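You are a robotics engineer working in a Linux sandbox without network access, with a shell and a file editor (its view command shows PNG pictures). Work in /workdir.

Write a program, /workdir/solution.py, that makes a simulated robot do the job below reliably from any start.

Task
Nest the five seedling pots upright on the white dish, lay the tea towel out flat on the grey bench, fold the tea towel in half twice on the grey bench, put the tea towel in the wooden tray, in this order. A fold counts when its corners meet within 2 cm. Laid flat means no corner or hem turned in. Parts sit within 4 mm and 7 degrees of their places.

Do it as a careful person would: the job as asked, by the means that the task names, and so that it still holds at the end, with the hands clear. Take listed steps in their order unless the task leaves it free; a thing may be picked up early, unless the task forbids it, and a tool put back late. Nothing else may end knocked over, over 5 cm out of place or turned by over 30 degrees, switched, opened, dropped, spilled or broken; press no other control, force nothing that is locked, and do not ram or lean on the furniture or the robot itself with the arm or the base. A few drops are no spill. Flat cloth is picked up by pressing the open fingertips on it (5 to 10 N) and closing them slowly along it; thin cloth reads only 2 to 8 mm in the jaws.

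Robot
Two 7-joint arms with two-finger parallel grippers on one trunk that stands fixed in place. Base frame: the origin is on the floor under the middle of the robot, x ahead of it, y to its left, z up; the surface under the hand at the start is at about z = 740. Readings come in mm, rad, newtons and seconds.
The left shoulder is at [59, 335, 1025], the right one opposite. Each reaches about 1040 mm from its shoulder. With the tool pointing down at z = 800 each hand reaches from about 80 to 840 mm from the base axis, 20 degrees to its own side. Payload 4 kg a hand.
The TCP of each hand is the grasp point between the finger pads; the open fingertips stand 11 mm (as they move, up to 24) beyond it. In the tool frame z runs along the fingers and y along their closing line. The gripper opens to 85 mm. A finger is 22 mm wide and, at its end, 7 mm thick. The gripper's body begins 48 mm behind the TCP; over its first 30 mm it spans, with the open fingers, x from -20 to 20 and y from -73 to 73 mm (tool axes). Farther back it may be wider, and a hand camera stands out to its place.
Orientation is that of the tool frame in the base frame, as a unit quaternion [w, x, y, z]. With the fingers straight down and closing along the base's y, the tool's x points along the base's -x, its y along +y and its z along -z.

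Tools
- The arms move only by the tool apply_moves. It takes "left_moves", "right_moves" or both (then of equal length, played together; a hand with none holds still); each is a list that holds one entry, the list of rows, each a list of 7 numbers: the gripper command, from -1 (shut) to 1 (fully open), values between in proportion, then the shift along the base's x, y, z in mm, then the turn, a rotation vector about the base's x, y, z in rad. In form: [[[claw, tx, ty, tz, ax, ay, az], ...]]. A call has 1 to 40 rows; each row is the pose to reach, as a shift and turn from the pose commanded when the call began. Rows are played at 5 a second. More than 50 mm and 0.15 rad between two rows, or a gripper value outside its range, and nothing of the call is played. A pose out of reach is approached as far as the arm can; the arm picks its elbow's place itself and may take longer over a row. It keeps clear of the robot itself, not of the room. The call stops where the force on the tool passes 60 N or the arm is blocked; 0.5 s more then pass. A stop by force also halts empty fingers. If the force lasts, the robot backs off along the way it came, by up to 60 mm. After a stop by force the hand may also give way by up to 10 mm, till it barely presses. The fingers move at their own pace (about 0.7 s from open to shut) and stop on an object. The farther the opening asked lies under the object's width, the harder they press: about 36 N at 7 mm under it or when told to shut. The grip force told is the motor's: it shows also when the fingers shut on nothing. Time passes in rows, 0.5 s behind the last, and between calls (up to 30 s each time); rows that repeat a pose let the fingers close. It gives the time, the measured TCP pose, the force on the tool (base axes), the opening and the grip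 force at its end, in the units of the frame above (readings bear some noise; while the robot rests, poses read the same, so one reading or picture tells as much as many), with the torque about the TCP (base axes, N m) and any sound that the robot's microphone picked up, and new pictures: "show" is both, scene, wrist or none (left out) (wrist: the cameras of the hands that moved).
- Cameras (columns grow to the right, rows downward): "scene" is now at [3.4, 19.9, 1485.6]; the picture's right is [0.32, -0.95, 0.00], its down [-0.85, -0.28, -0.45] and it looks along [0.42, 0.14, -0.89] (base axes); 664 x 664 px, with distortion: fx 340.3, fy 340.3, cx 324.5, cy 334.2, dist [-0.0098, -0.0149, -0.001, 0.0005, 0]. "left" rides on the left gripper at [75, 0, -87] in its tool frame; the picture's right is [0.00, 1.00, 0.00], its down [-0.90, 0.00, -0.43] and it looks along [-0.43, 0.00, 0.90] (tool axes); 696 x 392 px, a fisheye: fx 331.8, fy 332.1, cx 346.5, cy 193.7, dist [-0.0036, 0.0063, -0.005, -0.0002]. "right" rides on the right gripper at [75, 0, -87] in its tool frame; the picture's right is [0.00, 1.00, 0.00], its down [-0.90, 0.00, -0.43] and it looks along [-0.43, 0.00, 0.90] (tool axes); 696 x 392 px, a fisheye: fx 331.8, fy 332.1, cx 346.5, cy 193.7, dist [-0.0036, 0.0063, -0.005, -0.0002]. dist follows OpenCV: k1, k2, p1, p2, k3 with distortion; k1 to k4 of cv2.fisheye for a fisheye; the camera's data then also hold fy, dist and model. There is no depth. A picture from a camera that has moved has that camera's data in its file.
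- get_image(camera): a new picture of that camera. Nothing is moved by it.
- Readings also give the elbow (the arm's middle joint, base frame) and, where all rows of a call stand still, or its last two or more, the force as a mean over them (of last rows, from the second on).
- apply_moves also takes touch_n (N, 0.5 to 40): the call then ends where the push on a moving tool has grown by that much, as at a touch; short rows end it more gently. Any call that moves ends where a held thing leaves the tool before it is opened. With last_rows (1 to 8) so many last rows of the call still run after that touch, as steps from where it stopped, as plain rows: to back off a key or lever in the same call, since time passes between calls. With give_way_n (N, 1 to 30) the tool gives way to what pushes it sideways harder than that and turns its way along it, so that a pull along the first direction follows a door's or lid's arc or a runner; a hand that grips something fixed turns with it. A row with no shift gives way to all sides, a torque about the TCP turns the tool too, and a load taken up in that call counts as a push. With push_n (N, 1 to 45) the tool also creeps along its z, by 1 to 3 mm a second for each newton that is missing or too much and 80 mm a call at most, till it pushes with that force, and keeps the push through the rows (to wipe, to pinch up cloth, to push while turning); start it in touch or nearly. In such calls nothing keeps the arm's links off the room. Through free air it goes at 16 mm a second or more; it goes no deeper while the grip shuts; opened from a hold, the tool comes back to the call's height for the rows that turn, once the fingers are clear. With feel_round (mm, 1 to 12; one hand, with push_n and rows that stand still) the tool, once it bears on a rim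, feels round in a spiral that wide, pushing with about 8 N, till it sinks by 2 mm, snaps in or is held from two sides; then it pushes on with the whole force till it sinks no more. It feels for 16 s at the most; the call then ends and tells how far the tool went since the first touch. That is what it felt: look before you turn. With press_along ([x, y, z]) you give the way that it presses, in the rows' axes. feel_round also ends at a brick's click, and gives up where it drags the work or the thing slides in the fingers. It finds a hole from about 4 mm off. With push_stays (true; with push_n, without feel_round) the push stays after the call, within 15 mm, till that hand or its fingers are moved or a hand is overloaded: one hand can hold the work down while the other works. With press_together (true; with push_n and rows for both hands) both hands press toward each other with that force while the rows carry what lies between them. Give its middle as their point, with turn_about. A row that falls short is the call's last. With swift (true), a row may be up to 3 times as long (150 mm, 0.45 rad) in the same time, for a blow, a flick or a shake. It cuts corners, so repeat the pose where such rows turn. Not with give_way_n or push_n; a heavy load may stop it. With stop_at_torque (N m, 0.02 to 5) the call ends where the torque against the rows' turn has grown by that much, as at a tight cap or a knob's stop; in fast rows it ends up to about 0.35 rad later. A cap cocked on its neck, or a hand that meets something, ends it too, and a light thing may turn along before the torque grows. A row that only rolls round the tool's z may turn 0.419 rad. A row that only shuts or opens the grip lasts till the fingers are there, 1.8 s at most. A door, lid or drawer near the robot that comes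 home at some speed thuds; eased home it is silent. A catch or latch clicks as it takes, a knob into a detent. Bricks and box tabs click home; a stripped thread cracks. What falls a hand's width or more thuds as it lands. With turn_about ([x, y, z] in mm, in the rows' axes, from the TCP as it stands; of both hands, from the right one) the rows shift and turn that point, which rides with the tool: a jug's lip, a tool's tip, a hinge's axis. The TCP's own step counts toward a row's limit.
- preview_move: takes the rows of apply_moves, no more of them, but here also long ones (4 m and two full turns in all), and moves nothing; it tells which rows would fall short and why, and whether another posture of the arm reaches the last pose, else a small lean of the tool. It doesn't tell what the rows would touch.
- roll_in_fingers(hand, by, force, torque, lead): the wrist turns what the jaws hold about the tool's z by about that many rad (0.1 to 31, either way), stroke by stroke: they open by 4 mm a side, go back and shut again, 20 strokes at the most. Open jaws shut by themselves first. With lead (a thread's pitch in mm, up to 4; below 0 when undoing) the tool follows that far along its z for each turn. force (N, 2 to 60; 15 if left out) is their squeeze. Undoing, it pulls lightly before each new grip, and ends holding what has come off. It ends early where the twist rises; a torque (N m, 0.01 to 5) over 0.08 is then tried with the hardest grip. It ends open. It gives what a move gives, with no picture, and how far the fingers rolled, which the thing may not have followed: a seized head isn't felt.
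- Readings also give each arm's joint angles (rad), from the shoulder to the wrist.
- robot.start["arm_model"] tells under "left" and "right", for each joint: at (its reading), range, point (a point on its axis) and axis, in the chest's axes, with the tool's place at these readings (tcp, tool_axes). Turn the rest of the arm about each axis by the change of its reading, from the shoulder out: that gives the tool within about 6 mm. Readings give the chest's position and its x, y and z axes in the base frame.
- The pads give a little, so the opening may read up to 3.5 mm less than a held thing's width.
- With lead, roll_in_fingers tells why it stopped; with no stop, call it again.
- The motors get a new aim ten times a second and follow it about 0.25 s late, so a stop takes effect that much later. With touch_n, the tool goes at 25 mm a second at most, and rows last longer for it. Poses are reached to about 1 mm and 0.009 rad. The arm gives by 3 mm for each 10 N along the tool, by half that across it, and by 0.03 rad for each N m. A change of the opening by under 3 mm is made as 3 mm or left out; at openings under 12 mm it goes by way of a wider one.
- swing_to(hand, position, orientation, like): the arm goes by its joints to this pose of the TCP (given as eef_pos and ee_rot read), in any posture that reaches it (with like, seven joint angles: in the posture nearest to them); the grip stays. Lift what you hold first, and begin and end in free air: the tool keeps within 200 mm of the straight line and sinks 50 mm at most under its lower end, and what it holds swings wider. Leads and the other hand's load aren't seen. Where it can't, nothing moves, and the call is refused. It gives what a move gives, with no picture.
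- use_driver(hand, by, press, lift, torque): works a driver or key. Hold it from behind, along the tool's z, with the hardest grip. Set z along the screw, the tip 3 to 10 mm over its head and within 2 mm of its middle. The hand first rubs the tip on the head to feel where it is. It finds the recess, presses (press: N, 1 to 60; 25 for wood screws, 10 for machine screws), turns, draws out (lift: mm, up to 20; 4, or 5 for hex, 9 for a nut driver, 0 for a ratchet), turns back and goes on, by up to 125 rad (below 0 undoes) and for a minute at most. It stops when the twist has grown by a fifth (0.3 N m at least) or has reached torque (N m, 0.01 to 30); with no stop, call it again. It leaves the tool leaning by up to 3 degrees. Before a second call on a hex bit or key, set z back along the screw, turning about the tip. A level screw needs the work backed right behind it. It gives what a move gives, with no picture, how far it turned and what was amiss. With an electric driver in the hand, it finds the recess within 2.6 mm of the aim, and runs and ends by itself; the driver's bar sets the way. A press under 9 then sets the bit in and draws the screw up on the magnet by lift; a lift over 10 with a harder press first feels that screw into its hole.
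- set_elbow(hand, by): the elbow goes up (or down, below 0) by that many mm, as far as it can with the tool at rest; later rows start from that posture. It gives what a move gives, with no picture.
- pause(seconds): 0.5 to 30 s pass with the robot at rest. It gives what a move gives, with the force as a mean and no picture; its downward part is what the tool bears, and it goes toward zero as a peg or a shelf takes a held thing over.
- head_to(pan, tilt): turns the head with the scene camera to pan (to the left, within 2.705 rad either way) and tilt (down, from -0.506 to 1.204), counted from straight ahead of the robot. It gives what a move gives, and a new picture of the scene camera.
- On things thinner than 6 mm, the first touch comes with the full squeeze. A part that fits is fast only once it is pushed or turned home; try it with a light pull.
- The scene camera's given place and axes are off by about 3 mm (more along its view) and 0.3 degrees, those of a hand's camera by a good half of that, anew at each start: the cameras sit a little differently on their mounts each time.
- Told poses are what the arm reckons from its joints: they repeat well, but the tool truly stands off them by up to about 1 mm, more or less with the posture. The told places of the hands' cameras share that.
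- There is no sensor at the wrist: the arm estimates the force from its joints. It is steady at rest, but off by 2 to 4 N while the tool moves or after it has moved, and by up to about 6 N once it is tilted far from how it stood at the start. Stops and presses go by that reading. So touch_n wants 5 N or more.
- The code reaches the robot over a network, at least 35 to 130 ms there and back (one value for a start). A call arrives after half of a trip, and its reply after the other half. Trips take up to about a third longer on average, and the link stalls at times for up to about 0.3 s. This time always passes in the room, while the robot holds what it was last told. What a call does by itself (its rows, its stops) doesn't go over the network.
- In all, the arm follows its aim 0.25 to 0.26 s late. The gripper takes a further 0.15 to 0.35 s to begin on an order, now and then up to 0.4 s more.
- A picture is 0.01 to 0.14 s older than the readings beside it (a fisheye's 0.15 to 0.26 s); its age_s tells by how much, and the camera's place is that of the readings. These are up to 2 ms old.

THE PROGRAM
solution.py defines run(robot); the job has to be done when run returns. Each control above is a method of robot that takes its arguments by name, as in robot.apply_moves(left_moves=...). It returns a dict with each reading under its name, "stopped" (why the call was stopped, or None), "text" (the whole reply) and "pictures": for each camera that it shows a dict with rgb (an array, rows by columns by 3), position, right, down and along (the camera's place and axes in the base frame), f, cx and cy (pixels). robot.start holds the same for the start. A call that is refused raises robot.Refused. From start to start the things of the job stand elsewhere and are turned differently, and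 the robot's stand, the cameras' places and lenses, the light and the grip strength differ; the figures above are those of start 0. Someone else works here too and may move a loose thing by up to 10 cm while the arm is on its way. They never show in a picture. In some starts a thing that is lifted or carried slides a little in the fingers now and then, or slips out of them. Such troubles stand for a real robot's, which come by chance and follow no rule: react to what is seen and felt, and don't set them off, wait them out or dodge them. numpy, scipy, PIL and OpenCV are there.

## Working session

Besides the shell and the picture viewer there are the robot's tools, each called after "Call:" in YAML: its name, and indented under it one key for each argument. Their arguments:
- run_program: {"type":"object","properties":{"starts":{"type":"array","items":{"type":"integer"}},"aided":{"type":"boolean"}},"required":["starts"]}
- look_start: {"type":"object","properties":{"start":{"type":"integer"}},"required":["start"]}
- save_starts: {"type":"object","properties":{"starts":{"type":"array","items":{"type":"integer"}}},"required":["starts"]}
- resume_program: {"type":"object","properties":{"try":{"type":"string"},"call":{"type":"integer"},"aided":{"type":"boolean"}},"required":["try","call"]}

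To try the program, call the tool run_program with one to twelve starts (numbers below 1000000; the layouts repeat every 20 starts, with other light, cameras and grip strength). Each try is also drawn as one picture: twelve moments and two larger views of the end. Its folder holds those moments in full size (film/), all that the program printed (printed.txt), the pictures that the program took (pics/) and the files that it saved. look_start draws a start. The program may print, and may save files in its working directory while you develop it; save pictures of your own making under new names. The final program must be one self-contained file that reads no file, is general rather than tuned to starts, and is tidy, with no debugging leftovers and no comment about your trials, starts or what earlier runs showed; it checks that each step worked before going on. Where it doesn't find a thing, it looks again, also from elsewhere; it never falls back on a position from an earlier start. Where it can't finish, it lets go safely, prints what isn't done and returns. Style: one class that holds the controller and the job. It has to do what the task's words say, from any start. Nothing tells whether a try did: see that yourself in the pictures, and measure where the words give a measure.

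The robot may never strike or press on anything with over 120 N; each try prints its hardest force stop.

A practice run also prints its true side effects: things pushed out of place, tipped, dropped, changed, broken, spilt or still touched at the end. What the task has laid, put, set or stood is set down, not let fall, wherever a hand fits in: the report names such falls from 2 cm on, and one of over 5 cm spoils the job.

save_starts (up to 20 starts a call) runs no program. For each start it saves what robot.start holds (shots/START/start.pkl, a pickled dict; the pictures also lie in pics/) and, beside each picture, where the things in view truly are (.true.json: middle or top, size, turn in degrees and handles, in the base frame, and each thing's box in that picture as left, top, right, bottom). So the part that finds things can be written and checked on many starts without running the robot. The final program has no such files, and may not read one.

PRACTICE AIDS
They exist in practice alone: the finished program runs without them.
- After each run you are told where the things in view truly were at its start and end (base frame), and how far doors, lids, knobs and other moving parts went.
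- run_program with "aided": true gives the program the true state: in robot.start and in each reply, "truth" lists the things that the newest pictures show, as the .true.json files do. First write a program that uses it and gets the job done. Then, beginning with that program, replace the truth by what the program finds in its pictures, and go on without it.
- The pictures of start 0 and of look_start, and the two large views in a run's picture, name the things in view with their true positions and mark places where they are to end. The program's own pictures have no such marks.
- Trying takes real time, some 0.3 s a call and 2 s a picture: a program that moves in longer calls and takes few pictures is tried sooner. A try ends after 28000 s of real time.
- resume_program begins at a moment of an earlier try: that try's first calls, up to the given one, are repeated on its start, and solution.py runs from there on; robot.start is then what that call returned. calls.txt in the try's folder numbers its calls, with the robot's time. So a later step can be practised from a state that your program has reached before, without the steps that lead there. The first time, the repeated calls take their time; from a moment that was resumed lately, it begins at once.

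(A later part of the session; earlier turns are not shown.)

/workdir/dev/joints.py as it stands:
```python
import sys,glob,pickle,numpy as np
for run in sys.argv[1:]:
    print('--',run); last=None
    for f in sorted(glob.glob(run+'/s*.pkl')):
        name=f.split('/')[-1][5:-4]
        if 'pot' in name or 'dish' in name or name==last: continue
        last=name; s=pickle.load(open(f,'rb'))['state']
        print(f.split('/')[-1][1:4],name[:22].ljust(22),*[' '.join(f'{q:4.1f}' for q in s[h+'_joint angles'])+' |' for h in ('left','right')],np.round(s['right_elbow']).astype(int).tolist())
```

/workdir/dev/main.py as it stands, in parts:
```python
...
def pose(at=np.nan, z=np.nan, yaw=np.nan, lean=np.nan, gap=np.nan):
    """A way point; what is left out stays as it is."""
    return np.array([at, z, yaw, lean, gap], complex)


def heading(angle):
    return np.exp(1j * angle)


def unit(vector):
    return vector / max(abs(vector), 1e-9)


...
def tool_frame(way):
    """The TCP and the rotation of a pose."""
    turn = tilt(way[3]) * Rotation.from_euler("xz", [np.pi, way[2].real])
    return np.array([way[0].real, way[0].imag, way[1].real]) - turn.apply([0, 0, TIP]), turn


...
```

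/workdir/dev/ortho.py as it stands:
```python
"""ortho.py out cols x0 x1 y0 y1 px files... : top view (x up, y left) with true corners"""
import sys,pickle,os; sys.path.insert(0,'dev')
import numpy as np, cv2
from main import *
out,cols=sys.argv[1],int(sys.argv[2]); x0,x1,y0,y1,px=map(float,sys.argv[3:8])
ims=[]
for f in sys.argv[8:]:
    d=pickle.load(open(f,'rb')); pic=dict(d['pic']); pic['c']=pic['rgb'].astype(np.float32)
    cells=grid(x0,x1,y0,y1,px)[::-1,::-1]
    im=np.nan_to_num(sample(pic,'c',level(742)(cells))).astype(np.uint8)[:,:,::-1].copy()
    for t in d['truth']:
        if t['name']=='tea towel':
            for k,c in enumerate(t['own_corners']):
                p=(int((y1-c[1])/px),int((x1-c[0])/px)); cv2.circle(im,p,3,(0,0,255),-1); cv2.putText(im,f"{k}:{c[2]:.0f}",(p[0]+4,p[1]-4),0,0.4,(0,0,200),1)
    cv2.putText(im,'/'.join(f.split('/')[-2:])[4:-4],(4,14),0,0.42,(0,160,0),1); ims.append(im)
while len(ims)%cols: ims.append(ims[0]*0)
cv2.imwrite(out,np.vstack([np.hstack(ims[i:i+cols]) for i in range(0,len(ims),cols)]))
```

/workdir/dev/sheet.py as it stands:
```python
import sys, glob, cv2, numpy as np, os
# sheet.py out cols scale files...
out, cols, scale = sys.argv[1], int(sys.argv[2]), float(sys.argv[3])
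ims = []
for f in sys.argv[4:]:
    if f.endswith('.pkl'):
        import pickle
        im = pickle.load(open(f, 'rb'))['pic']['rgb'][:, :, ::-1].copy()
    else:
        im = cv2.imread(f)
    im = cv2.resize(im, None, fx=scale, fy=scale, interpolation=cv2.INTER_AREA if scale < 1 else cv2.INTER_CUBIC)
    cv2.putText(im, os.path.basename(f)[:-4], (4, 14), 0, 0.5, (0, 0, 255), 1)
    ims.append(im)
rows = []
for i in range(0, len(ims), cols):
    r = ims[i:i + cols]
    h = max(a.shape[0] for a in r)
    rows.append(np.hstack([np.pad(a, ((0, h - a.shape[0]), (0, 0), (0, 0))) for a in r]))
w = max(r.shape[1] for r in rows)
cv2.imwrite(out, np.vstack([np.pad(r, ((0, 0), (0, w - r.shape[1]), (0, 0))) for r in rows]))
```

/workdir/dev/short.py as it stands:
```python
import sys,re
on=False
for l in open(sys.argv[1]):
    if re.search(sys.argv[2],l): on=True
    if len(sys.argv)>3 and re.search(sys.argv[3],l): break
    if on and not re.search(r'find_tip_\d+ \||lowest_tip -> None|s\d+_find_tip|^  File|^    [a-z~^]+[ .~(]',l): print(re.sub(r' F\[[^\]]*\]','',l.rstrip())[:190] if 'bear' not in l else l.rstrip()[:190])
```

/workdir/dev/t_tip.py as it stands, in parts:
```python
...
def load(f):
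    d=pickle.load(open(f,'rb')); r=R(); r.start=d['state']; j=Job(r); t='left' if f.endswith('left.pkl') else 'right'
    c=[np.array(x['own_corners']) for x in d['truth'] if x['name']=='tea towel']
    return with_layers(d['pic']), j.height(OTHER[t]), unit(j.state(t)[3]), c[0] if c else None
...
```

```bash
cd /workdir && cat dev/geo.py | head -70; python dev/short.py runs/014_start19/log.txt 'grab_heap' 'smooth' | cut -c1-170 | head -50
```

```text
import numpy as np, cv2, pickle
from scipy.spatial.transform import Rotation as Rot

def project(pic, P):
    P = np.asarray(P, float)
    d = P - pic["position"]
    x, y, z = d @ pic["right"], d @ pic["down"], d @ pic["along"]
    k = pic["dist"]
    if pic["model"] == "fisheye":
        r = np.hypot(x, y) + 1e-9
        t = np.arctan2(r, z)
        s = t * (1 + k[0] * t**2 + k[1] * t**4 + k[2] * t**6 + k[3] * t**8) / r
        u, v = x * s, y * s
    else:
        z = np.maximum(z, 1e-3)
        a, b = x / z, y / z
        r2 = np.minimum(a * a + b * b, 2.5)
        s = 1 + k[0] * r2 + k[1] * r2**2 + k[4] * r2**3
        u = a * s + 2 * k[2] * a * b + k[3] * (r2 + 2 * a * a)
        v = b * s + k[2] * (r2 + 2 * b * b) + 2 * k[3] * a * b
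    return np.stack([pic["f"] * u + pic["cx"], pic["fy"] * v + pic["cy"]], -1)

def ortho(pic, x0, x1, y0, y1, z=741, res=1.0):
    xs = np.arange(x1, x0, -res); ys = np.arange(y1, y0, -res)
    X, Y = np.meshgrid(xs, ys, indexing="ij")
    uv = project(pic, np.stack([X, Y, np.full_like(X, z)], -1)).astype(np.float32)
    return cv2.remap(pic["rgb"], uv[..., 0], uv[..., 1], cv2.INTER_CUBIC)

def load(f):
    return pickle.load(open(f, "rb"))

MODEL = load("/workdir/shots/0/start.pkl")["arm_model"]
CHEST = np.array([0, 0, 1024.7])

def fk(h, q):
    m = MODEL[h]
    R, t = np.eye(3), np.zeros(3)
    pts, axes = [], []
    for p, a, q0, qi in zip(m["point"], m["axis"], m["at"], q):
        p, a = np.array(p), np.array(a)
        pts.append(R @ p + t + CHEST); axes.append(R @ a)
        Ri = Rot.from_rotvec(a * (qi - q0)).as_matrix()
        t = R @ (p - Ri @ p) + t
        R = R @ Ri
    return R @ m["tcp"] + t + CHEST, R @ np.array(m["tool_axes"]).T, np.array(pts), np.array(axes)

def ik(h, p, r, q, iters=60):
    q = np.array(q, float)
    lo, hi = np.array(MODEL[h]["range"]).T
    for _ in range(iters):
        P, R, pts, axes = fk(h, q)
        e = np.r_[(p - P) / 300, Rot.from_matrix(r.as_matrix() @ R.T).as_rotvec()]
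        if np.linalg.norm(e) < 1e-3: break
        J = np.vstack([np.cross(axes, P - pts).T / 300, axes.T])
        free = np.ones(7)
        for _ in range(2):
            Jf = J * free
            dq = Jf.T @ np.linalg.solve(Jf @ Jf.T + 0.003 * np.eye(6), e)
            free = free * ~(((q <= lo + 0.02) & (dq < 0)) | ((q >= hi - 0.02) & (dq > 0)))
        q = np.clip(q + dq * min(1, 0.3 / max(np.abs(dq).max(), 1e-9)), lo + 0.02, hi - 0.02)
    return q, np.linalg.norm(e[:3]) * 300, np.linalg.norm(e[3:])
== grab_heap(left) after call 71
    s018_grab_heap_623_scene [[466, 305, 741], [388, 157, 743], [527, 68, 741], [435, 153, 816]] open 0.2
112s/196 grab_heap_626 | l 447.4+143.2j z830.4 gap 59.6 gf 0
116s/210 grab_heap_627 | l 447.0+143.8j z742.2 gap 60.1 gf 0 STOP stopped in row 20 (left hand): the force on the tool changed by as much as was asked; the
119s/229 grab_heap_628 | l 449.6+144.0j z746.8 gap 5.6 gf 28
122s/249 grab_heap_629 | l 447.7+144.2j z1146.5 gap 5.6 gf 27
== take_lowest(left) after call 76
      lowest_tip -> (466.6, 34.9, 959.2)
152s/431 take_lowest_660 | r 472.3+54.4j z976.8 gap 85.3 gf 0
158s/454 take_lowest_661 | r 471.9+54.2j z976.6 gap 2.0 gf 13
160s/467 take_lowest_663 | l 479.8-0.9j z1215.1 gap 5.2 gf 27 STOP stopped in row 9 (left hand): the force on the tool changed by as much as was asked; the c
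161s/471 take_lowest_665 | l 480.2-0.4j z1201.1 gap 5.2 gf 28 | r 471.7+53.7j z977.7 gap 2.0 gf 13
164s/496 hand_over_675 | l 479.0+94.7j z1085.2 gap 5.2 gf 27 | r 478.0-54.9j z1197.3 gap 1.5 gf 13
166s/506 hand_over_677 | l 478.8+94.9j z1085.4 gap 85.3 gf 0
168s/511 hand_over_678 | l 481.1+245.7j z1083.8 gap 85.3 gf 0 MISS 8
== take_lowest(right) after call 108
      lowest_tip -> (483.9, 10.3, 950.9)
182s/567 take_lowest_660 | l 489.1-8.9j z968.1 gap 85.3 gf 0
184s/573 take_lowest_661 | l 488.3-9.0j z967.9 gap 1.5 gf 38
187s/586 take_lowest_663 | r 480.4+0.1j z1563.3 gap 1.5 gf 13 STOP stopped in row 15 (right hand): the force on the tool changed by as much as was asked; the
188s/590 take_lowest_665 | r 480.2-0.4j z1548.3 gap 1.5 gf 12 | l 488.4-8.6j z971.0 gap 1.5 gf 38
== lay_diagonal(591.1) after call 121
193s/609 lay_diagonal_689 | l 540.1+481.1j z1129.7 gap 1.5 gf 38 | r 540.4-85.7j z1130.9 gap 1.5 gf 12
    s035_lay_diagonal_689_scene [[541, -95, 1173], [559, 332, 929], [530, 499, 1117], [550, 74, 887]] open 0.13
198s/634 lay_diagonal_690 | l 259.3+481.5j z799.9 gap 1.5 gf 38 | r 259.5-85.9j z799.0 gap 1.5 gf 12
199s/638 lay_diagonal_692 | l 259.4+481.5j z779.3 gap 1.5 gf 38
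200s/644 lay_diagonal_693 | l 259.9+481.6j z779.5 gap 60.1 gf 0
202s/649 lay_diagonal_694 | l 259.4+531.9j z930.5 gap 60.1 gf 0
== pinch_peak() after call 127
205s/661 pinch_peak_701 | l 475.0+56.7j z949.4 gap 83.2 gf 0
    s036_pinch_peak_702_left [[260, -78, 842], [410, 331, 745], [250, 495, 747], [451, 77, 741]] open 0.43
      find_stripes -> (453.4+79.8j, <121.8, 1.00)
      hem_step -> 0.00
      find_corner -> (456.8+74.3j, <121.8, False, True)
207s/671 press_590 | l 424.0+95.9j z745.0 gap 54.0 gf 0
208s/676 bear_down_596 | l 423.9+96.3j z738.0 F[0.3, 0.4, 6.4] gap 54.5 gf 1
214s/697 pinch_peak_703 | l 425.0+96.0j z742.0 gap 2.8 gf 17
    s037_pinch_peak_703_left [[260, -78, 842], [415, 325, 745], [254, 485, 746], [445, 89, 741]] open 0.43
== spread() after call 133
216s/706 hang_713 | l 424.0+96.4j z829.2 gap 2.8 gf 17 | r 259.7-85.4j z889.8 gap 1.5 gf 12
220s/726 hang_714 | l 540.2+316.6j z1289.5 gap 2.4 gf 15 | r 540.0+66.2j z1290.1 gap 1.5 gf 12
222s/735 hang_716 | l 539.8+347.8j z1289.5 gap 2.4 gf 16 | r 539.6+32.9j z1289.8 gap 1.5 gf 12 STOP stopped in row 10 (right hand): the force on the tool changed by as mu
225s/754 spread_722 | l 730.5+344.4j z1290.4 gap 2.4 gf 16 | r 730.1+37.5j z1289.9 gap 1.5 gf 12
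    s038_spread_722_scene [[689, 46, 1304], [690, 79, 819], [760, 366, 846], [755, 345, 1283]] open 0.11
233s/794 spread_724 | l 253.5+343.2j z810.3 gap 2.4 gf 16 | r 253.6+38.3j z810.7 gap 1.5 gf 12
234s/798 spread_724 | l 210.5+343.0j z764.4 gap 2.4 gf 16 | r 209.8+38.3j z764.2 gap 1.5 gf 12
236s/803 spread_725 | l 210.6+343.1j z764.9 gap 60.3 gf 0 | r 211.0+38.5j z764.5 gap 60.1 gf 0
237s/807 spread_726 | l 200.4+342.6j z849.6 gap 60.3 gf 0 | r 200.9+38.1j z850.4 gap 60.1 gf 0
```

```bash
cd /workdir && python dev/short.py runs/014_start19/log.txt '== smooth' | cut -c1-230 | head -60; python dev/joints.py runs/014_start19 | cut -c1-125
```

```text
== smooth() after call 142
241s/818 press_590 | l 331.7+296.8j z748.9 gap 0.0 gf 30 | r 331.9+86.5j z748.0 gap 0.0 gf 30
242s/822 bear_down_596 | l 331.4+296.7j z746.4 F[0.5, 1.4, 0.9] gap 0.0 gf 31 | r 330.8+86.1j z741.4 F[-1.2, 0.4, 0.6] gap 0.0 gf 31
243s/825 bear_down_596 | l 331.1+296.6j z742.6 F[0.0, 0.7, 0.7] gap 0.0 gf 31 | r 331.0+86.4j z741.2 F[-2.4, -1.0, 7.5] gap 0.0 gf 31
245s/829 bear_down_596 | l 331.4+296.4j z741.3 F[-0.5, 1.2, 7.5] gap 0.0 gf 31 | r 331.0+86.4j z741.2 F[-2.1, -0.9, 5.9] gap 0.0 gf 31
247s/837 slide_733 | l 268.2+297.1j z743.4 gap 0.0 gf 30 | r 281.9+81.6j z741.5 gap 0.0 gf 31 STOP stopped in row 9 (right hand): the arm was blocked (forearm on the robot's body); the comm
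248s/843 slide_734 | l 268.2+297.3j z780.0 gap 0.0 gf 31 MISS 20 | r 280.6+81.9j z780.2 gap 0.0 gf 30 MISS 20 STOP stopped in row 3 (right hand): the arm was blocked (arm near the robot's bo
== let_go <run_path>.Trouble: stopped in row 3 (right hand): the arm was blocked (arm near the robot's body); the commanded pose is now the measured one
251s/850 let_go_874 | r 280.5+81.4j z779.3 gap 85.3 gf 0
256s/871 park_420 | r 340.0-399.2j z1030.7 gap 85.3 gf 0
260s/884 park_420 | l 339.9+600.0j z1030.3 gap 85.3 gf 0
== grab_heap(left) after call 152
    s039_grab_heap_623_scene [[102, 47, 744], [589, 71, 745], [555, 412, 746], [185, 348, 758]] open 0.86
263s/899 grab_heap_626 | l 371.8+212.6j z829.6 gap 60.1 gf 0
268s/912 grab_heap_627 | l 372.0+212.9j z736.7 gap 60.1 gf 0 STOP stopped in row 20 (left hand): the force on the tool changed by as much as was asked; the
274s/934 grab_heap_628 | l 373.0+212.0j z741.6 gap 3.2 gf 4
277s/948 grab_heap_629 | l 371.4+213.0j z1146.4 gap 2.0 gf 38
== take_lowest(left) after call 157
      lowest_tip -> (422.1, -5.88, 947.9)
304s/1079 take_lowest_660 | r 427.3+13.8j z965.0 gap 85.3 gf 0
306s/1092 take_lowest_661 | r 427.1+13.7j z965.2 gap 3.2 gf 38
309s/1106 take_lowest_663 | l 479.1+0.1j z1298.1 gap 2.0 gf 37 STOP stopped in row 10 (left hand): the force on the tool changed by as much as was asked; the
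310s/1111 take_lowest_665 | l 480.1+0.2j z1283.6 gap 2.0 gf 38 | r 427.6+13.5j z966.5 gap 3.2 gf 38
313s/1138 hand_over_675 | l 480.0+99.0j z1080.5 gap 2.0 gf 38 | r 479.2-59.7j z1247.1 gap 3.2 gf 38
314s/1147 hand_over_677 | l 479.8+99.8j z1079.9 gap 85.3 gf 0
316s/1154 hand_over_678 | l 479.5+239.6j z1090.6 gap 85.3 gf 0
== take_lowest(right) after call 185
      lowest_tip -> (418.3, 5.11, 963.3)
335s/1315 take_lowest_660 | l 423.4-14.0j z980.1 gap 85.3 gf 0
337s/1320 take_lowest_661 | l 423.7-14.0j z980.4 gap 0.0 gf 29
338s/1326 take_lowest_667 | l 386.1+121.2j z980.4 gap 84.8 gf 0
== let_go <run_path>.Trouble: a pose is out of reach
344s/1344 let_go_874 | l 387.8+131.0j z961.2 gap 84.8 gf 0
347s/1354 park_420 | l 340.2+599.2j z1030.4 gap 84.8 gf 0
354s/1384 let_go_878 | r 350.1+190.5j z784.7 gap 3.2 gf 38
356s/1388 let_go_880 | r 350.3+190.6j z784.9 gap 84.8 gf 0
360s/1392 park_420 | r 339.8-401.2j z1030.7 gap 84.8 gf 0
Traceback (most recent call last):
<run_path>.Trouble: a pose is out of reach

During handling of the above exception, another exception occurred:

Traceback (most recent call last):
RuntimeError: enough

    s057_run_1067_scene [[354, 168, 775], [582, 233, 741], [499, 229, 741], [333, 193, 741]] open 0.15
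-- runs/014_start19
017 locate_tray_426_scene  -0.8  0.2 -0.0  1.6  0.0  1.3  2.0 |  0.3 -0.1  0.5  1.9  0.0  1.3  1.4 | [41, -342, 1445]
018 grab_heap_623_scene    -0.8  0.2 -0.0  1.6  0.0  1.3  2.0 |  0.3 -0.1  0.5  1.9  0.0  1.3  1.4 | [41, -342, 1445]
019 find_tip_636_right      0.3 -0.0  0.0  0.9 -0.9  1.0  0.6 | -1.0  1.2 -0.6  2.2 -1.2  1.0  3.1 | [272, -658, 1183]
020 find_tip_641_right      0.3 -0.1  0.0  1.1 -1.0  0.9  0.8 | -1.0  1.2 -0.6  2.2 -1.2  1.0  3.1 | [272, -658, 1183]
031 find_tip_636_left      -1.0  1.2 -0.6  2.2 -1.2  1.0  3.0 | -1.7 -0.0 -1.9  0.9 -1.0  1.1  0.7 | [49, -316, 1445]
032 find_tip_641_left      -1.0  1.2 -0.6  2.2 -1.2  1.0  3.0 | -1.6  0.1 -2.1  1.1 -0.7  0.8  0.7 | [42, -381, 1442]
035 lay_diagonal_689_scene -0.6  0.6 -0.5  0.8  0.1  1.9  1.3 | -2.4 -0.6 -1.9  1.0 -1.0  1.9  1.7 | [244, -154, 1360]
036 pinch_peak_702_left     0.1  0.7 -0.9  1.4  0.5  1.3  1.6 | -1.5 -0.7 -2.0  2.2 -0.9  0.8  1.7 | [26, -59, 1345]
037 pinch_peak_703_left     0.1  0.8 -0.7  1.9  0.8  0.7  1.3 | -1.5 -0.7 -2.0  2.2 -0.9  0.8  1.7 | [26, -59, 1345]
038 spread_722_scene       -0.4  0.1 -0.4  1.6  0.1  0.2  1.5 | -1.8 -0.8 -1.8  1.1 -0.4  0.6  1.2 | [116, -40, 1325]
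039 grab_heap_623_scene    -0.7  0.2  0.1  1.6 -0.0  1.3  2.0 | -1.6  0.4 -1.8  1.8  0.4  1.4  1.0 | [39, -469, 1422]
040 find_tip_636_right      0.3 -0.0  0.0  0.9 -0.9  1.0  0.6 | -1.3  1.8 -1.4  2.2  0.4  0.4  1.5 | [144, -728, 915]
041 find_tip_641_right      0.3 -0.1  0.0  1.1 -1.0  0.9  0.8 | -1.3  1.8 -1.4  2.2  0.4  0.4  1.5 | [145, -728, 916]
050 find_tip_636_left      -1.0  1.2 -0.6  2.2 -1.2  1.0  3.0 | -1.0  0.2 -1.8  0.9 -0.3  0.8  0.4 | [89, -405, 1438]
051 find_tip_641_left      -1.0  1.2 -0.6  2.2 -1.2  1.0  3.0 | -1.3  0.3 -2.0  1.1 -0.3  0.7  0.5 | [76, -431, 1433]
057 run_1067_scene         -1.5  0.4 -1.1  1.6  0.3  1.4  1.6 | -1.0 -0.0 -0.7  1.8 -0.0  1.3  1.5 | [47, -323, 1445]
```

```bash
cd /workdir && cat > dev/t_self.py <<'E'
import sys; sys.path.insert(0,'dev')
import numpy as np, geo
from main import *
def family(h,p):
    t,r=tool_frame(p); out=[]
    for q3 in np.arange(-1.4,1.41,0.35):
        best=None
        for q0 in ([-1,1.2,q3,2.2,-1.2,1,2.8],[0.3,0.3,q3,1.2,-0.9,1,0.6],[-1,1,q3,2,1,-1,0],[-1,1.2,q3,2.2,-1.2,1,-2.8],[0,0.4,q3,1.6,0,1.3,1.5]):
            R=[list(x) for x in geo.MODEL[h]['range']]; old=geo.MODEL[h]['range'][2]
            geo.MODEL[h]['range'][2]=[q3-0.021,q3+0.021]
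            q,e,er=geo.ik(h,t,r,np.array(q0,float),150); geo.MODEL[h]['range'][2]=old
            if e+100*er<1.5 and q[1]>0: print('   ',np.round(q,2),np.round(geo.fk(h,q)[2][3])); break
if __name__=='__main__':
  for b,lean,d,z in ((1.3,1.58,170,935),(1.0,1.58,170,935),(1.3,1.58,-20,970),(1.55,1.58,170,935)):
    f=heading(b); print('taker',b,lean,d); family('right',pose(480-d*f,z,b,lean*f,85))
  for b,z in ((-0.96,1620),(-0.96,1400),(-1.2,1600),(-1.2,1400)):
    print('holder',b,z); family('left',pose(480,z,b,1.5*heading(b),0))
E
python dev/t_self.py
```

```text
taker 1.3 1.58 170
    [-1.33  1.85 -1.4   2.2   0.37  0.41  1.52] [ 146. -728.  916.]
    [-1.22  1.48 -1.05  2.21 -0.77  0.55  2.66] [ 196. -726. 1069.]
    [-1.01  1.22 -0.7   2.21 -1.13  0.92  3.02] [ 262. -668. 1174.]
    [-0.77  1.07 -0.35  2.22  1.87 -1.25  0.02] [ 321. -590. 1227.]
    [-0.5   1.02  0.    2.23  1.8  -1.56  0.11] [ 372. -507. 1244.]
    [-0.23  1.05  0.35  2.24  1.76 -1.86  0.17] [ 415. -421. 1232.]
taker 1.0 1.58 170
taker 1.3 1.58 -20
    [-0.72  1.68 -1.4   2.19  0.62 -0.2   1.14] [ 367. -615.  983.]
    [-0.62  1.34 -1.05  2.19  1.24 -0.61  0.37] [ 388. -572. 1127.]
    [-0.42  1.1  -0.7   2.2   1.29 -1.    0.19] [ 397. -487. 1221.]
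    [-0.18  0.96 -0.35  2.2   1.26 -1.31  0.08] [ 398. -397. 1267.]
    [ 0.08  0.91  0.    2.21  1.22 -1.58 -0.01] [ 393. -309. 1281.]
    [ 0.34  0.94  0.35  2.23 -1.99  1.84  3.02] [ 384. -222. 1271.]
taker 1.55 1.58 170
    [-1.12  1.73 -1.4   1.81  0.07  0.84  1.75] [ 234. -709.  965.]
    [-1.02  1.44 -1.05  1.81 -0.48  0.93  2.27] [ 269. -690. 1086.]
    [-0.85  1.22 -0.7   1.82 -0.84  1.16  2.59] [ 314. -631. 1173.]
    [-0.64  1.09 -0.35  1.83 -1.06  1.42  2.78] [ 356. -556. 1220.]
    [-0.4   1.05  0.    1.84 -1.2   1.68  2.9 ] [ 393. -478. 1236.]
    [-0.17  1.07  0.35  1.85 -1.32  1.94  2.99] [ 424. -397. 1224.]
holder -0.96 1620
    [-0.81  0.01 -1.05  0.89 -0.89  1.01  0.66] [  53.  335. 1445.]
holder -0.96 1400
holder -1.2 1600
    [-0.76  0.29 -1.4   0.83 -0.61  1.03  0.72] [ 135.  415. 1430.]
    [-0.65  0.2  -1.05  0.84 -0.89  1.11  0.81] [ 116.  383. 1438.]
    [-0.45  0.15 -0.7   0.84 -1.06  1.18  0.86] [ 108.  361. 1442.]
    [-0.21  0.12 -0.35  0.85 -1.17  1.22  0.88] [ 104.  345. 1443.]
    [ 0.06  0.1   0.    0.86 -1.25  1.26  0.9 ] [ 102.  333. 1443.]
    [ 0.34  0.1   0.35  0.87 -1.32  1.3   0.91] [ 102.  321. 1443.]
    [ 0.62  0.1   0.7   0.88 -1.39  1.34  0.92] [ 102.  308. 1443.]
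    [ 0.87  0.12  1.05  0.89 -1.48  1.39  0.92] [ 104.  291. 1442.]
    [ 1.05  0.18  1.4   0.89 -1.64  1.48  0.92] [ 110.  264. 1437.]
holder -1.2 1400
```

```bash
cd /workdir && python dev/sheet.py viz/a.png 3 0.66 $(for s in 12 14 8 10; do ls runs/014_start$s/s*pinch_peak_702*; done); ls runs/014_start{12,14,8,10}/s*pinch_peak_702*; python dev/short.py runs/014_start12/log.txt 'lay_diagonal' | cut -c1-200 | head -42
```

```text
runs/014_start10/s038_pinch_peak_702_left.pkl
runs/014_start10/s058_pinch_peak_702_left.pkl
runs/014_start12/s059_pinch_peak_702_left.pkl
runs/014_start14/s037_pinch_peak_702_left.pkl
runs/014_start14/s082_pinch_peak_702_left.pkl
runs/014_start8/s040_pinch_peak_702_left.pkl
runs/014_start8/s060_pinch_peak_702_left.pkl
== lay_diagonal(580.7) after call 188
288s/1205 lay_diagonal_689 | l 539.2+475.9j z1130.5 gap 1.6 gf 30 | r 540.9-82.1j z1130.2 gap 2.4 gf 30
    s058_lay_diagonal_689_scene [[534, 493, 1146], [538, 85, 900], [541, -106, 1139], [561, 316, 909]] open 0.16
292s/1225 lay_diagonal_690 | l 260.7+475.6j z798.9 gap 1.6 gf 30 | r 260.2-80.7j z799.8 gap 2.4 gf 30
293s/1230 lay_diagonal_692 | l 260.6+475.6j z780.2 gap 1.6 gf 30
295s/1237 lay_diagonal_693 | l 260.7+475.6j z780.1 gap 60.4 gf 0
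296s/1241 lay_diagonal_694 | l 260.6+525.4j z930.5 gap 60.4 gf 0
== pinch_peak() after call 194
300s/1284 pinch_peak_701 | l 474.6+62.1j z949.4 gap 85.2 gf 0
    s059_pinch_peak_702_left [[256, 483, 741], [443, 92, 781], [259, -100, 817], [452, 321, 750]] open 0.53
      find_stripes -> (450.1+130.1j, <125.2, 0.86)
      hem_step -> -0.05
      find_corner -> (453.9+124.8j, <125.2, False, False)
302s/1327 press_590 | l 420.4+145.4j z766.7 gap 54.0 gf 0 MISS 22 STOP stopped in row 6 (left hand): the force on the tool passed its limit at 60 N (the readings
== let_go <run_path>.Trouble: stopped in row 6 (left hand): the force on the tool passed its limit at 60 N (the readings are from after the stop); the commanded pose is now the measured one
304s/1351 let_go_874 | l 421.7+145.7j z765.8 gap 84.8 gf 0
308s/1367 park_420 | l 338.8+600.0j z1030.1 gap 84.8 gf 0
316s/1397 let_go_878 | r 398.5+223.0j z846.6 gap 2.4 gf 30
317s/1402 let_go_878 | r 349.9+222.9j z785.6 gap 2.4 gf 30
319s/1408 let_go_880 | r 350.1+222.4j z785.1 gap 85.2 gf 0
324s/1415 park_420 | r 339.6-399.4j z1030.1 gap 85.2 gf 0
Traceback (most recent call last):
<run_path>.Trouble: stopped in row 6 (left hand): the force on the tool passed its limit at 60 N (the readings are from after the stop); the commanded pose is now the measured one

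During handling of the above exception, another exception occurred:

Traceback (most recent call last):
RuntimeError: enough

    s060_run_1067_scene [[282, 243, 747], [491, 198, 747], [322, 230, 755], [473, 217, 747]] open 0.19
```

View /workdir/viz/a.png

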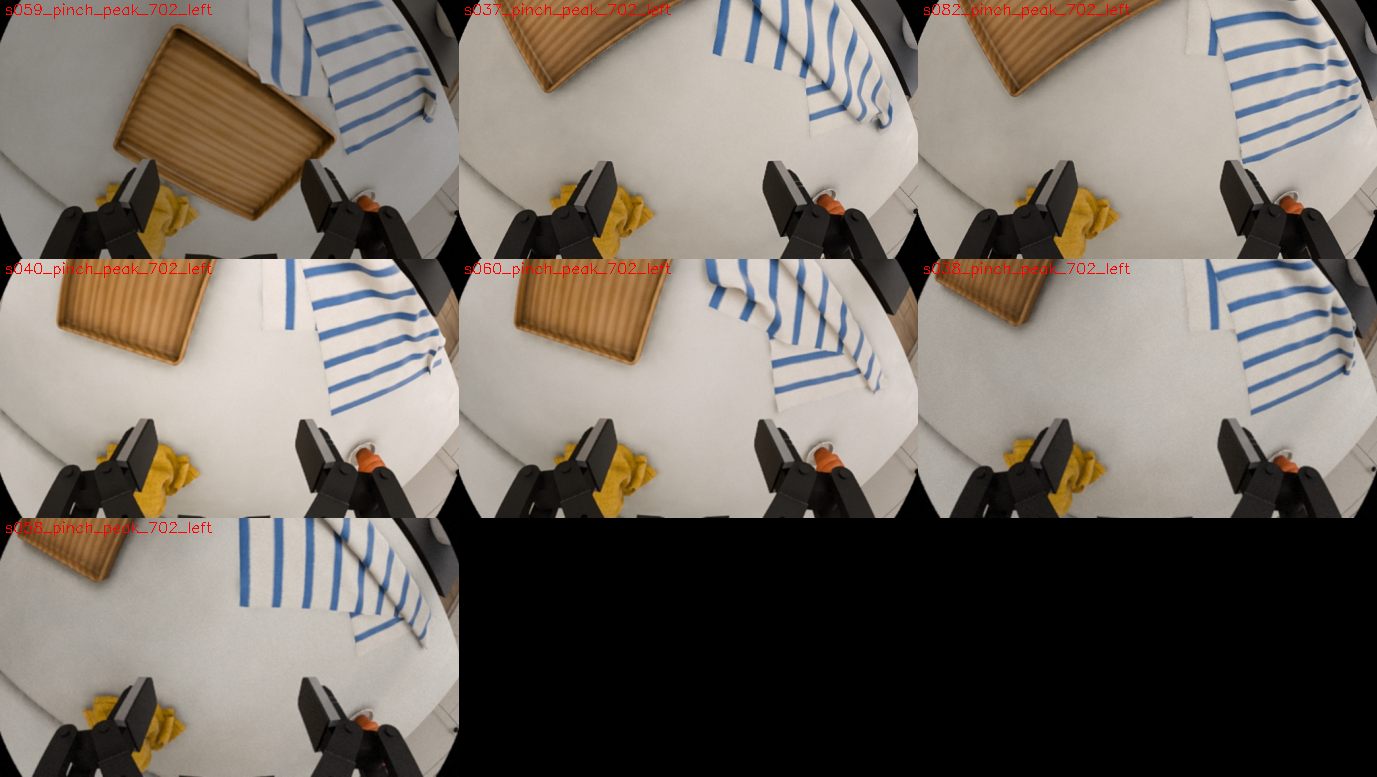

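```bash
cd /workdir && python dev/short.py runs/014_start12/log.txt 'grab_heap' 'lay_diagonal' | cut -c1-210 | head -50; python - <<'E'
import glob,pickle
last=None
for f in sorted(glob.glob('/workdir/runs/014_start12/s*.pkl')):
    d=pickle.load(open(f,'rb'))
    for t in d['truth']:
        if t['name']=='wooden tray':
            v=(t['centre'],t['yaw'])
            if v!=last: print(f.split('/')[-1],v,d['state']['time_s']); last=v
E
```

```text
== grab_heap(left) after call 71
    s018_grab_heap_623_scene [[466, 305, 741], [388, 156, 743], [527, 67, 741], [435, 152, 816]] open 0.2
109s/201 grab_heap_626 | l 450.4+134.6j z830.2 gap 59.2 gf 0
114s/217 grab_heap_627 | l 450.5+135.4j z740.6 gap 59.5 gf 0 STOP stopped in row 20 (left hand): the force on the tool changed by as much as was asked; the
116s/232 grab_heap_628 | l 452.4+134.9j z745.3 gap 6.0 gf 20
119s/250 grab_heap_629 | l 451.1+135.6j z1147.0 gap 5.5 gf 19
== take_lowest(left) after call 76
      lowest_tip -> (434.3, 47.2, 955.3)
148s/466 take_lowest_660 | r 440.2+67.0j z972.1 gap 85.2 gf 0
150s/476 take_lowest_661 | r 439.9+66.6j z972.0 gap 1.6 gf 30
152s/488 take_lowest_663 | l 480.1+0.4j z1217.3 gap 5.5 gf 19 STOP stopped in row 10 (left hand): the force on the tool changed by as much as was asked; the
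153s/492 take_lowest_665 | l 479.8+0.4j z1204.0 gap 5.5 gf 19 | r 440.1+66.4j z973.4 gap 1.6 gf 29
156s/519 hand_over_675 | l 480.2+97.9j z1080.8 gap 5.5 gf 18 | r 478.7-58.1j z1205.9 gap 1.6 gf 30
158s/532 hand_over_677 | l 479.6+97.6j z1080.9 gap 85.2 gf 0
160s/537 hand_over_678 | l 480.4+242.7j z1088.0 gap 85.2 gf 0
== take_lowest(right) after call 108
== let_go <run_path>.Trouble: the towel's lowest corner could not be taken
191s/681 let_go_874 | l 419.2+158.2j z934.5 gap 85.2 gf 0
195s/697 park_420 | l 339.1+600.1j z1030.9 gap 85.2 gf 0
202s/731 let_go_878 | r 349.1+223.9j z785.6 gap 1.6 gf 30
204s/738 let_go_880 | r 349.9+223.5j z785.2 gap 85.2 gf 0
208s/745 park_420 | r 339.5-400.3j z1030.4 gap 85.2 gf 0
== grab_heap(left) after call 138
    s041_grab_heap_623_scene [[342, 242, 741], [553, 154, 748], [571, 216, 757], [457, 233, 753]] open 0.17
212s/752 grab_heap_626 | l 505.2+248.7j z829.5 gap 59.2 gf 0
215s/769 grab_heap_627 | l 506.2+249.8j z769.7 gap 59.5 gf 0 STOP stopped in row 14 (left hand): the force on the tool changed by as much as was asked; the
218s/790 grab_heap_628 | l 506.6+245.5j z779.3 gap 10.8 gf 30
221s/831 grab_heap_629 | l 505.8+249.0j z1145.5 gap 8.8 gf 27
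== take_lowest(left) after call 143
      lowest_tip -> (508.6, -77.7, 954.4)
249s/995 take_lowest_660 | r 515.1-58.2j z971.2 gap 85.2 gf 0
251s/1004 take_lowest_661 | r 513.7-58.4j z971.2 gap 2.4 gf 30
255s/1030 take_lowest_663 | l 480.4+0.4j z1264.6 gap 6.8 gf 20 STOP stopped in row 19 (left hand): the force on the tool changed by as much as was asked; the
256s/1034 take_lowest_665 | l 480.4-0.3j z1250.2 gap 6.8 gf 20 | r 513.5-57.6j z972.7 gap 2.4 gf 30
259s/1061 hand_over_675 | l 480.4+99.6j z1080.8 gap 6.8 gf 20 | r 479.4-58.5j z1228.4 gap 2.4 gf 30
261s/1078 hand_over_677 | l 480.9+100.0j z1080.4 gap 85.2 gf 0
263s/1084 hand_over_678 | l 478.8+240.8j z1089.7 gap 85.2 gf 0
== take_lowest(right) after call 175
      lowest_tip -> (483.8, -75.0, 961.8)
277s/1148 take_lowest_660 | l 489.9-94.6j z978.0 gap 85.2 gf 0
279s/1158 take_lowest_661 | l 489.5-94.5j z978.0 gap 1.9 gf 30
282s/1172 take_lowest_663 | r 479.9+0.8j z1553.7 gap 2.4 gf 30 STOP stopped in row 13 (right hand): the force on the tool changed by as much as was asked; the
283s/1176 take_lowest_665 | r 479.3+0.8j z1539.4 gap 2.4 gf 30 | l 489.2-94.2j z979.9 gap 1.9 gf 30
s001_locate_dish_454_scene.pkl ([489.0, -127.0, 755.0], -79.0) 8.3
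s031_find_tip_636_left.pkl ([438.0, 12.0, 926.0], 59.0) 166.6
s032_find_tip_641_left.pkl ([490.0, 53.0, 901.0], 125.0) 168.0
s033_find_tip_641_left.pkl ([509.0, 76.0, 876.0], 148.0) 169.5
s034_find_tip_636_left.pkl ([485.0, 14.0, 920.0], 104.0) 172.8
s035_find_tip_641_left.pkl ([506.0, 44.0, 900.0], 121.0) 174.4
s036_find_tip_636_left.pkl ([492.0, 11.0, 919.0], 95.0) 179.6
s037_find_tip_641_left.pkl ([511.0, 42.0, 899.0], 118.0) 181.2
s038_find_tip_641_left.pkl ([523.0, 62.0, 878.0], 140.0) 182.7
s039_find_tip_636_left.pkl ([494.0, 11.0, 918.0], 99.0) 188.0
s040_find_tip_641_left.pkl ([513.0, 38.0, 899.0], 121.0) 189.4
s042_find_tip_636_right.pkl ([555.0, 108.0, 755.0], -179.0) 229.6
```

```bash
cd /workdir && python - <<'E'
import glob,pickle,sys; sys.path.insert(0,'dev')
from main import *
fs=sorted(glob.glob('runs/01[34]*/s*pinch_peak_*left.pkl'))
fs=[f for f in fs if pickle.load(open(f,'rb'))['state']['left_eef_pos'][2]>900]
for f in fs:
    d=pickle.load(open(f,'rb')); t=[t for t in d['truth'] if t['name']=='tea towel'][0]
    c=np.array(t['own_corners']); c=c[:,0]+1j*c[:,1]; r=complex(*d['state']['right_eef_pos'][:2])
    k=abs(c-r).argmin(); w=3-k; o=k^1; e=(k+2)%4
    dist=((c[w]-r)/unit(c[o]-r)).imag
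    print(f[5:22],'held',k,'peak',c[w],'other',c[o],'end',c[e],'tip-grip',round(abs(c[k]-r)),'clear',round(-dist))
open('/tmp/fs','w').write(' '.join(fs))
E
python dev/ortho.py viz/a.png 6 170 560 -150 540 3 $(cat /tmp/fs)
```

```text
013_start11/s040_ held 0 peak (431+69j) other (437+316j) end (273+487j) tip-grip 10 clear 96
013_start12/s042_ held 1 peak (379+97j) other (432+350j) end (229+497j) tip-grip 14 clear 54
013_start14/s040_ held 0 peak (429+26j) other (408+266j) end (303+447j) tip-grip 16 clear 104
013_start15/s041_ held 1 peak (328+97j) other (434+366j) end (281+522j) tip-grip 16 clear 15
013_start6/s056_p held 0 peak (415+124j) other (461+292j) end (271+512j) tip-grip 12 clear 42
014_start0/s037_p held 0 peak (398+120j) other (409+351j) end (279+547j) tip-grip 8 clear 73
014_start0/s062_p held 3 peak (409+106j) other (442+337j) end (310+517j) tip-grip 7 clear 69
014_start10/s038_ held 1 peak (426+131j) other (472+328j) end (221+492j) tip-grip 16 clear 54
014_start10/s058_ held 0 peak (473+112j) other (416+349j) end (249+513j) tip-grip 11 clear 139
014_start11/s037_ held 0 peak (439+141j) other (436+307j) end (272+491j) tip-grip 10 clear 69
014_start12/s059_ held 2 peak (443+92j) other (452+321j) end (256+483j) tip-grip 19 clear 91
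014_start13/s047_ held 0 peak (426+92j) other (311+369j) end (261+494j) tip-grip 2 clear 146
014_start13/s067_ held 3 peak (362+61j) other (383+340j) end (230+489j) tip-grip 13 clear 59
014_start14/s037_ held 0 peak (418+27j) other (422+263j) end (300+439j) tip-grip 12 clear 87
014_start14/s082_ held 1 peak (408+28j) other (494+243j) end (210+432j) tip-grip 18 clear 40
014_start15/s050_ held 2 peak (427+119j) other (409+300j) end (304+504j) tip-grip 17 clear 87
014_start17/s037_ held 0 peak (446+149j) other (492+305j) end (276+509j) tip-grip 12 clear 47
014_start19/s036_ held 0 peak (451+77j) other (410+331j) end (250+495j) tip-grip 8 clear 125
014_start8/s040_p held 1 peak (432+192j) other (475+398j) end (210+569j) tip-grip 12 clear 64
014_start8/s060_p held 0 peak (413+159j) other (481+367j) end (289+582j) tip-grip 15 clear 55
014_start9/s037_p held 0 peak (432+157j) other (370+373j) end (273+498j) tip-grip 19 clear 113
```

View /workdir/viz/a.png

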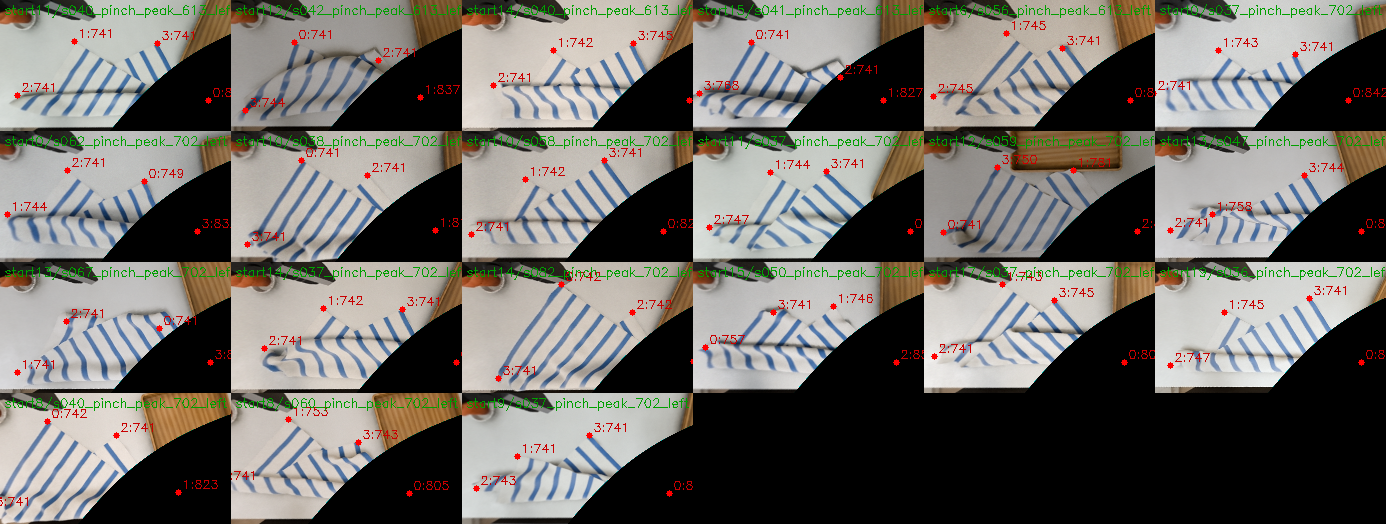

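```bash
cd /workdir && python dev/short.py runs/014_start10/log.txt '== spread' | grep -vE "bear_down|hem_step|find_stripes|press_" | cut -c1-200 | head -60; python dev/ortho.py viz/a.png 4 100 760 -20 480 1.8 $(ls runs/014_start10/s*view_sides*)
```

```text
== spread() after call 204
324s/1260 hang_713 | l 438.9+130.9j z827.5 gap 2.5 gf 44 | r 259.5-52.9j z891.1 gap 1.6 gf 44
329s/1300 hang_714 | l 540.2+306.6j z1289.1 gap 2.5 gf 44 | r 540.6+57.4j z1289.4 gap 1.6 gf 44
331s/1307 hang_716 | l 539.7+326.7j z1289.5 gap 2.5 gf 44 | r 539.2+36.3j z1289.3 gap 1.6 gf 44 STOP stopped in row 7 (right hand): the force on the tool changed by as much as was asked; the
334s/1319 spread_722 | l 730.4+323.2j z1290.4 gap 2.5 gf 44 | r 730.9+41.2j z1290.4 gap 1.6 gf 44
    s060_spread_722_scene [[704, 31, 1299], [687, 53, 836], [737, 383, 851], [746, 338, 1294]] open 0.11
341s/1350 spread_724 | l 249.5+322.2j z810.3 gap 2.5 gf 43 | r 249.6+42.2j z810.1 gap 1.6 gf 44
342s/1354 spread_724 | l 205.3+322.2j z764.1 gap 2.5 gf 44 | r 206.1+41.9j z765.0 gap 1.6 gf 44
344s/1359 spread_725 | l 205.3+322.4j z764.5 gap 60.1 gf 0 | r 205.4+42.0j z764.7 gap 60.8 gf 0
346s/1363 spread_726 | l 195.1+322.2j z850.0 gap 60.1 gf 0 | r 194.9+42.2j z850.6 gap 60.8 gf 0
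== smooth() after call 213
355s/1387 slide_733 | l 206.6+288.1j z744.5 gap 0.0 gf 35 | r 207.3+76.5j z741.4 gap 0.0 gf 31
356s/1390 slide_734 | l 205.5+289.1j z798.2 gap 0.0 gf 36 | r 205.1+76.3j z797.6 gap 0.0 gf 31
361s/1400 view_sides_739 | l 489.7+316.8j z899.4 gap 85.2 gf 0 | r 490.6+46.5j z899.7 gap 85.2 gf 0
    s061_view_sides_740_left [[104, 26, 741], [513, 44, 742], [512, 390, 741], [200, 302, 746]] open 0.72
    s062_view_sides_740_right [[104, 26, 741], [513, 44, 742], [512, 390, 741], [200, 302, 746]] open 0.72
      find_corner -> (514.5+386.9j, <-177.9, True, True)
      find_corner -> (514.7+40.9j, <177.5, True, True)
370s/1430 slide_733 | l 676.0+293.1j z741.4 gap 0.0 gf 36 | r 675.6+72.1j z743.1 gap 0.0 gf 33
372s/1432 slide_734 | l 674.9+293.9j z796.3 gap 0.0 gf 35 | r 675.3+70.3j z795.0 gap 0.0 gf 33
376s/1436 view_sides_739 | l 448.6+316.3j z960.0 gap 84.9 gf 0 | r 448.2+47.1j z960.4 gap 85.2 gf 0
    s063_view_sides_740_left [[197, 5, 741], [687, 12, 742], [689, 359, 741], [286, 287, 742]] open 0.96
    s064_view_sides_740_right [[197, 5, 741], [687, 12, 742], [689, 359, 741], [286, 287, 742]] open 0.96
      find_corner -> (693.0+356.7j, <-179.0, True, True)
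      find_corner -> (261.0+361.0j, <-1.9, True, True)
      find_corner -> (687.6+9.9j, <177.4, True, True)
      find_corner -> (195.1+7.1j, <-1.1, False, True)
FLAT seen False true False (490.0, 347.0, 409.4, 295.7)
== pinch_near_hem() after call 229
378s/1441 view_sides_739 | l 249.9+317.8j z899.5 gap 84.9 gf 0 | r 249.8+47.7j z900.5 gap 85.2 gf 0
    s065_view_sides_740_left [[197, 5, 741], [687, 12, 742], [689, 359, 741], [286, 287, 742]] open 0.96
    s066_view_sides_740_right [[197, 5, 741], [687, 12, 742], [689, 359, 741], [286, 287, 742]] open 0.96
      find_corner -> (298.2+359.5j, <-1.8, False, False)
      find_corner -> (196.0+5.8j, <-1.4, False, True)
388s/1464 pinch_near_hem_771 | l 335.3+339.9j z741.6 gap 2.5 gf 44 | r 233.5+24.3j z741.8 gap 2.8 gf 18
    s067_pinch_near_hem_771_right [[219, 5, 741], [649, 7, 742], [666, 354, 741], [304, 279, 742]] open 0.87
== spread() after call 237
389s/1470 hang_713 | l 333.6+339.7j z828.2 gap 2.5 gf 44 | r 232.8+23.2j z827.1 gap 2.5 gf 18
393s/1483 hang_714 | l 540.5+307.9j z1289.3 gap 2.5 gf 44 | r 539.9+56.2j z1289.2 gap 2.5 gf 18
396s/1491 hang_716 | l 539.9+355.5j z1290.4 gap 2.5 gf 44 | r 539.3+8.0j z1289.7 gap 2.5 gf 18
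399s/1500 spread_722 | l 728.9+352.2j z1290.1 gap 2.5 gf 44 | r 730.6+13.5j z1290.5 gap 2.5 gf 18
    s068_spread_722_scene [[732, -6, 1273], [742, 140, 881], [666, 429, 988], [728, 309, 1177]] open 0.09
406s/1528 spread_724 | l 249.7+351.3j z810.1 gap 2.5 gf 44 | r 250.0+12.9j z809.8 gap 2.5 gf 18
408s/1533 spread_724 | l 205.8+350.8j z764.8 gap 2.5 gf 44 | r 205.0+13.0j z765.2 gap 2.5 gf 18
409s/1537 spread_725 | l 205.6+350.9j z765.1 gap 60.1 gf 0 | r 205.0+13.3j z765.6 gap 59.5 gf 0
411s/1538 spread_726 | l 195.9+351.1j z849.5 gap 60.1 gf 0 | r 195.0+13.8j z849.7 gap 59.5 gf 0
== smooth() after call 246
420s/1559 slide_733 | l 205.7+288.1j z743.5 gap 0.0 gf 35 | r 207.2+77.2j z741.3 gap 0.0 gf 31
421s/1563 slide_734 | l 204.6+289.2j z797.8 gap 0.0 gf 35 | r 204.5+75.9j z797.3 gap 0.0 gf 31
425s/1577 view_sides_739 | l 490.3+317.0j z900.2 gap 85.2 gf 0 | r 490.7+47.1j z899.3 gap 85.2 gf 0
    s069_view_sides_740_left [[193, -4, 741], [493, 135, 742], [390, 462, 741], [211, 307, 741]] open 0.7
    s070_view_sides_740_right [[193, -4, 741], [493, 135, 742], [390, 462, 741], [211, 307, 741]] open 0.7
      find_corner -> (395.4+454.8j, <-159.6, True, True)
      find_corner -> (461.9+121.9j, <-163.9, False, True)
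438s/1622 slide_733 | l 675.9+291.0j z741.5 gap 0.0 gf 35 | r 674.7+74.0j z743.7 gap 0.0 gf 35
439s/1625 slide_734 | l 675.7+291.1j z795.9 gap 0.0 gf 35 | r 675.5+73.1j z795.9 gap 0.0 gf 36
443s/1630 view_sides_739 | l 447.7+317.4j z959.8 gap 85.2 gf 0 | r 447.8+47.1j z960.4 gap 85.2 gf 0
    s071_view_sides_740_left [[282, -43, 741], [729, 32, 742], [681, 364, 741], [252, 276, 741]] open 0.94
    s072_view_sides_740_right [[282, -43, 741], [729, 32, 742], [681, 364, 741], [252, 276, 741]] open 0.94
      find_corner -> (692.7+361.2j, <-174.7, True, True)
```

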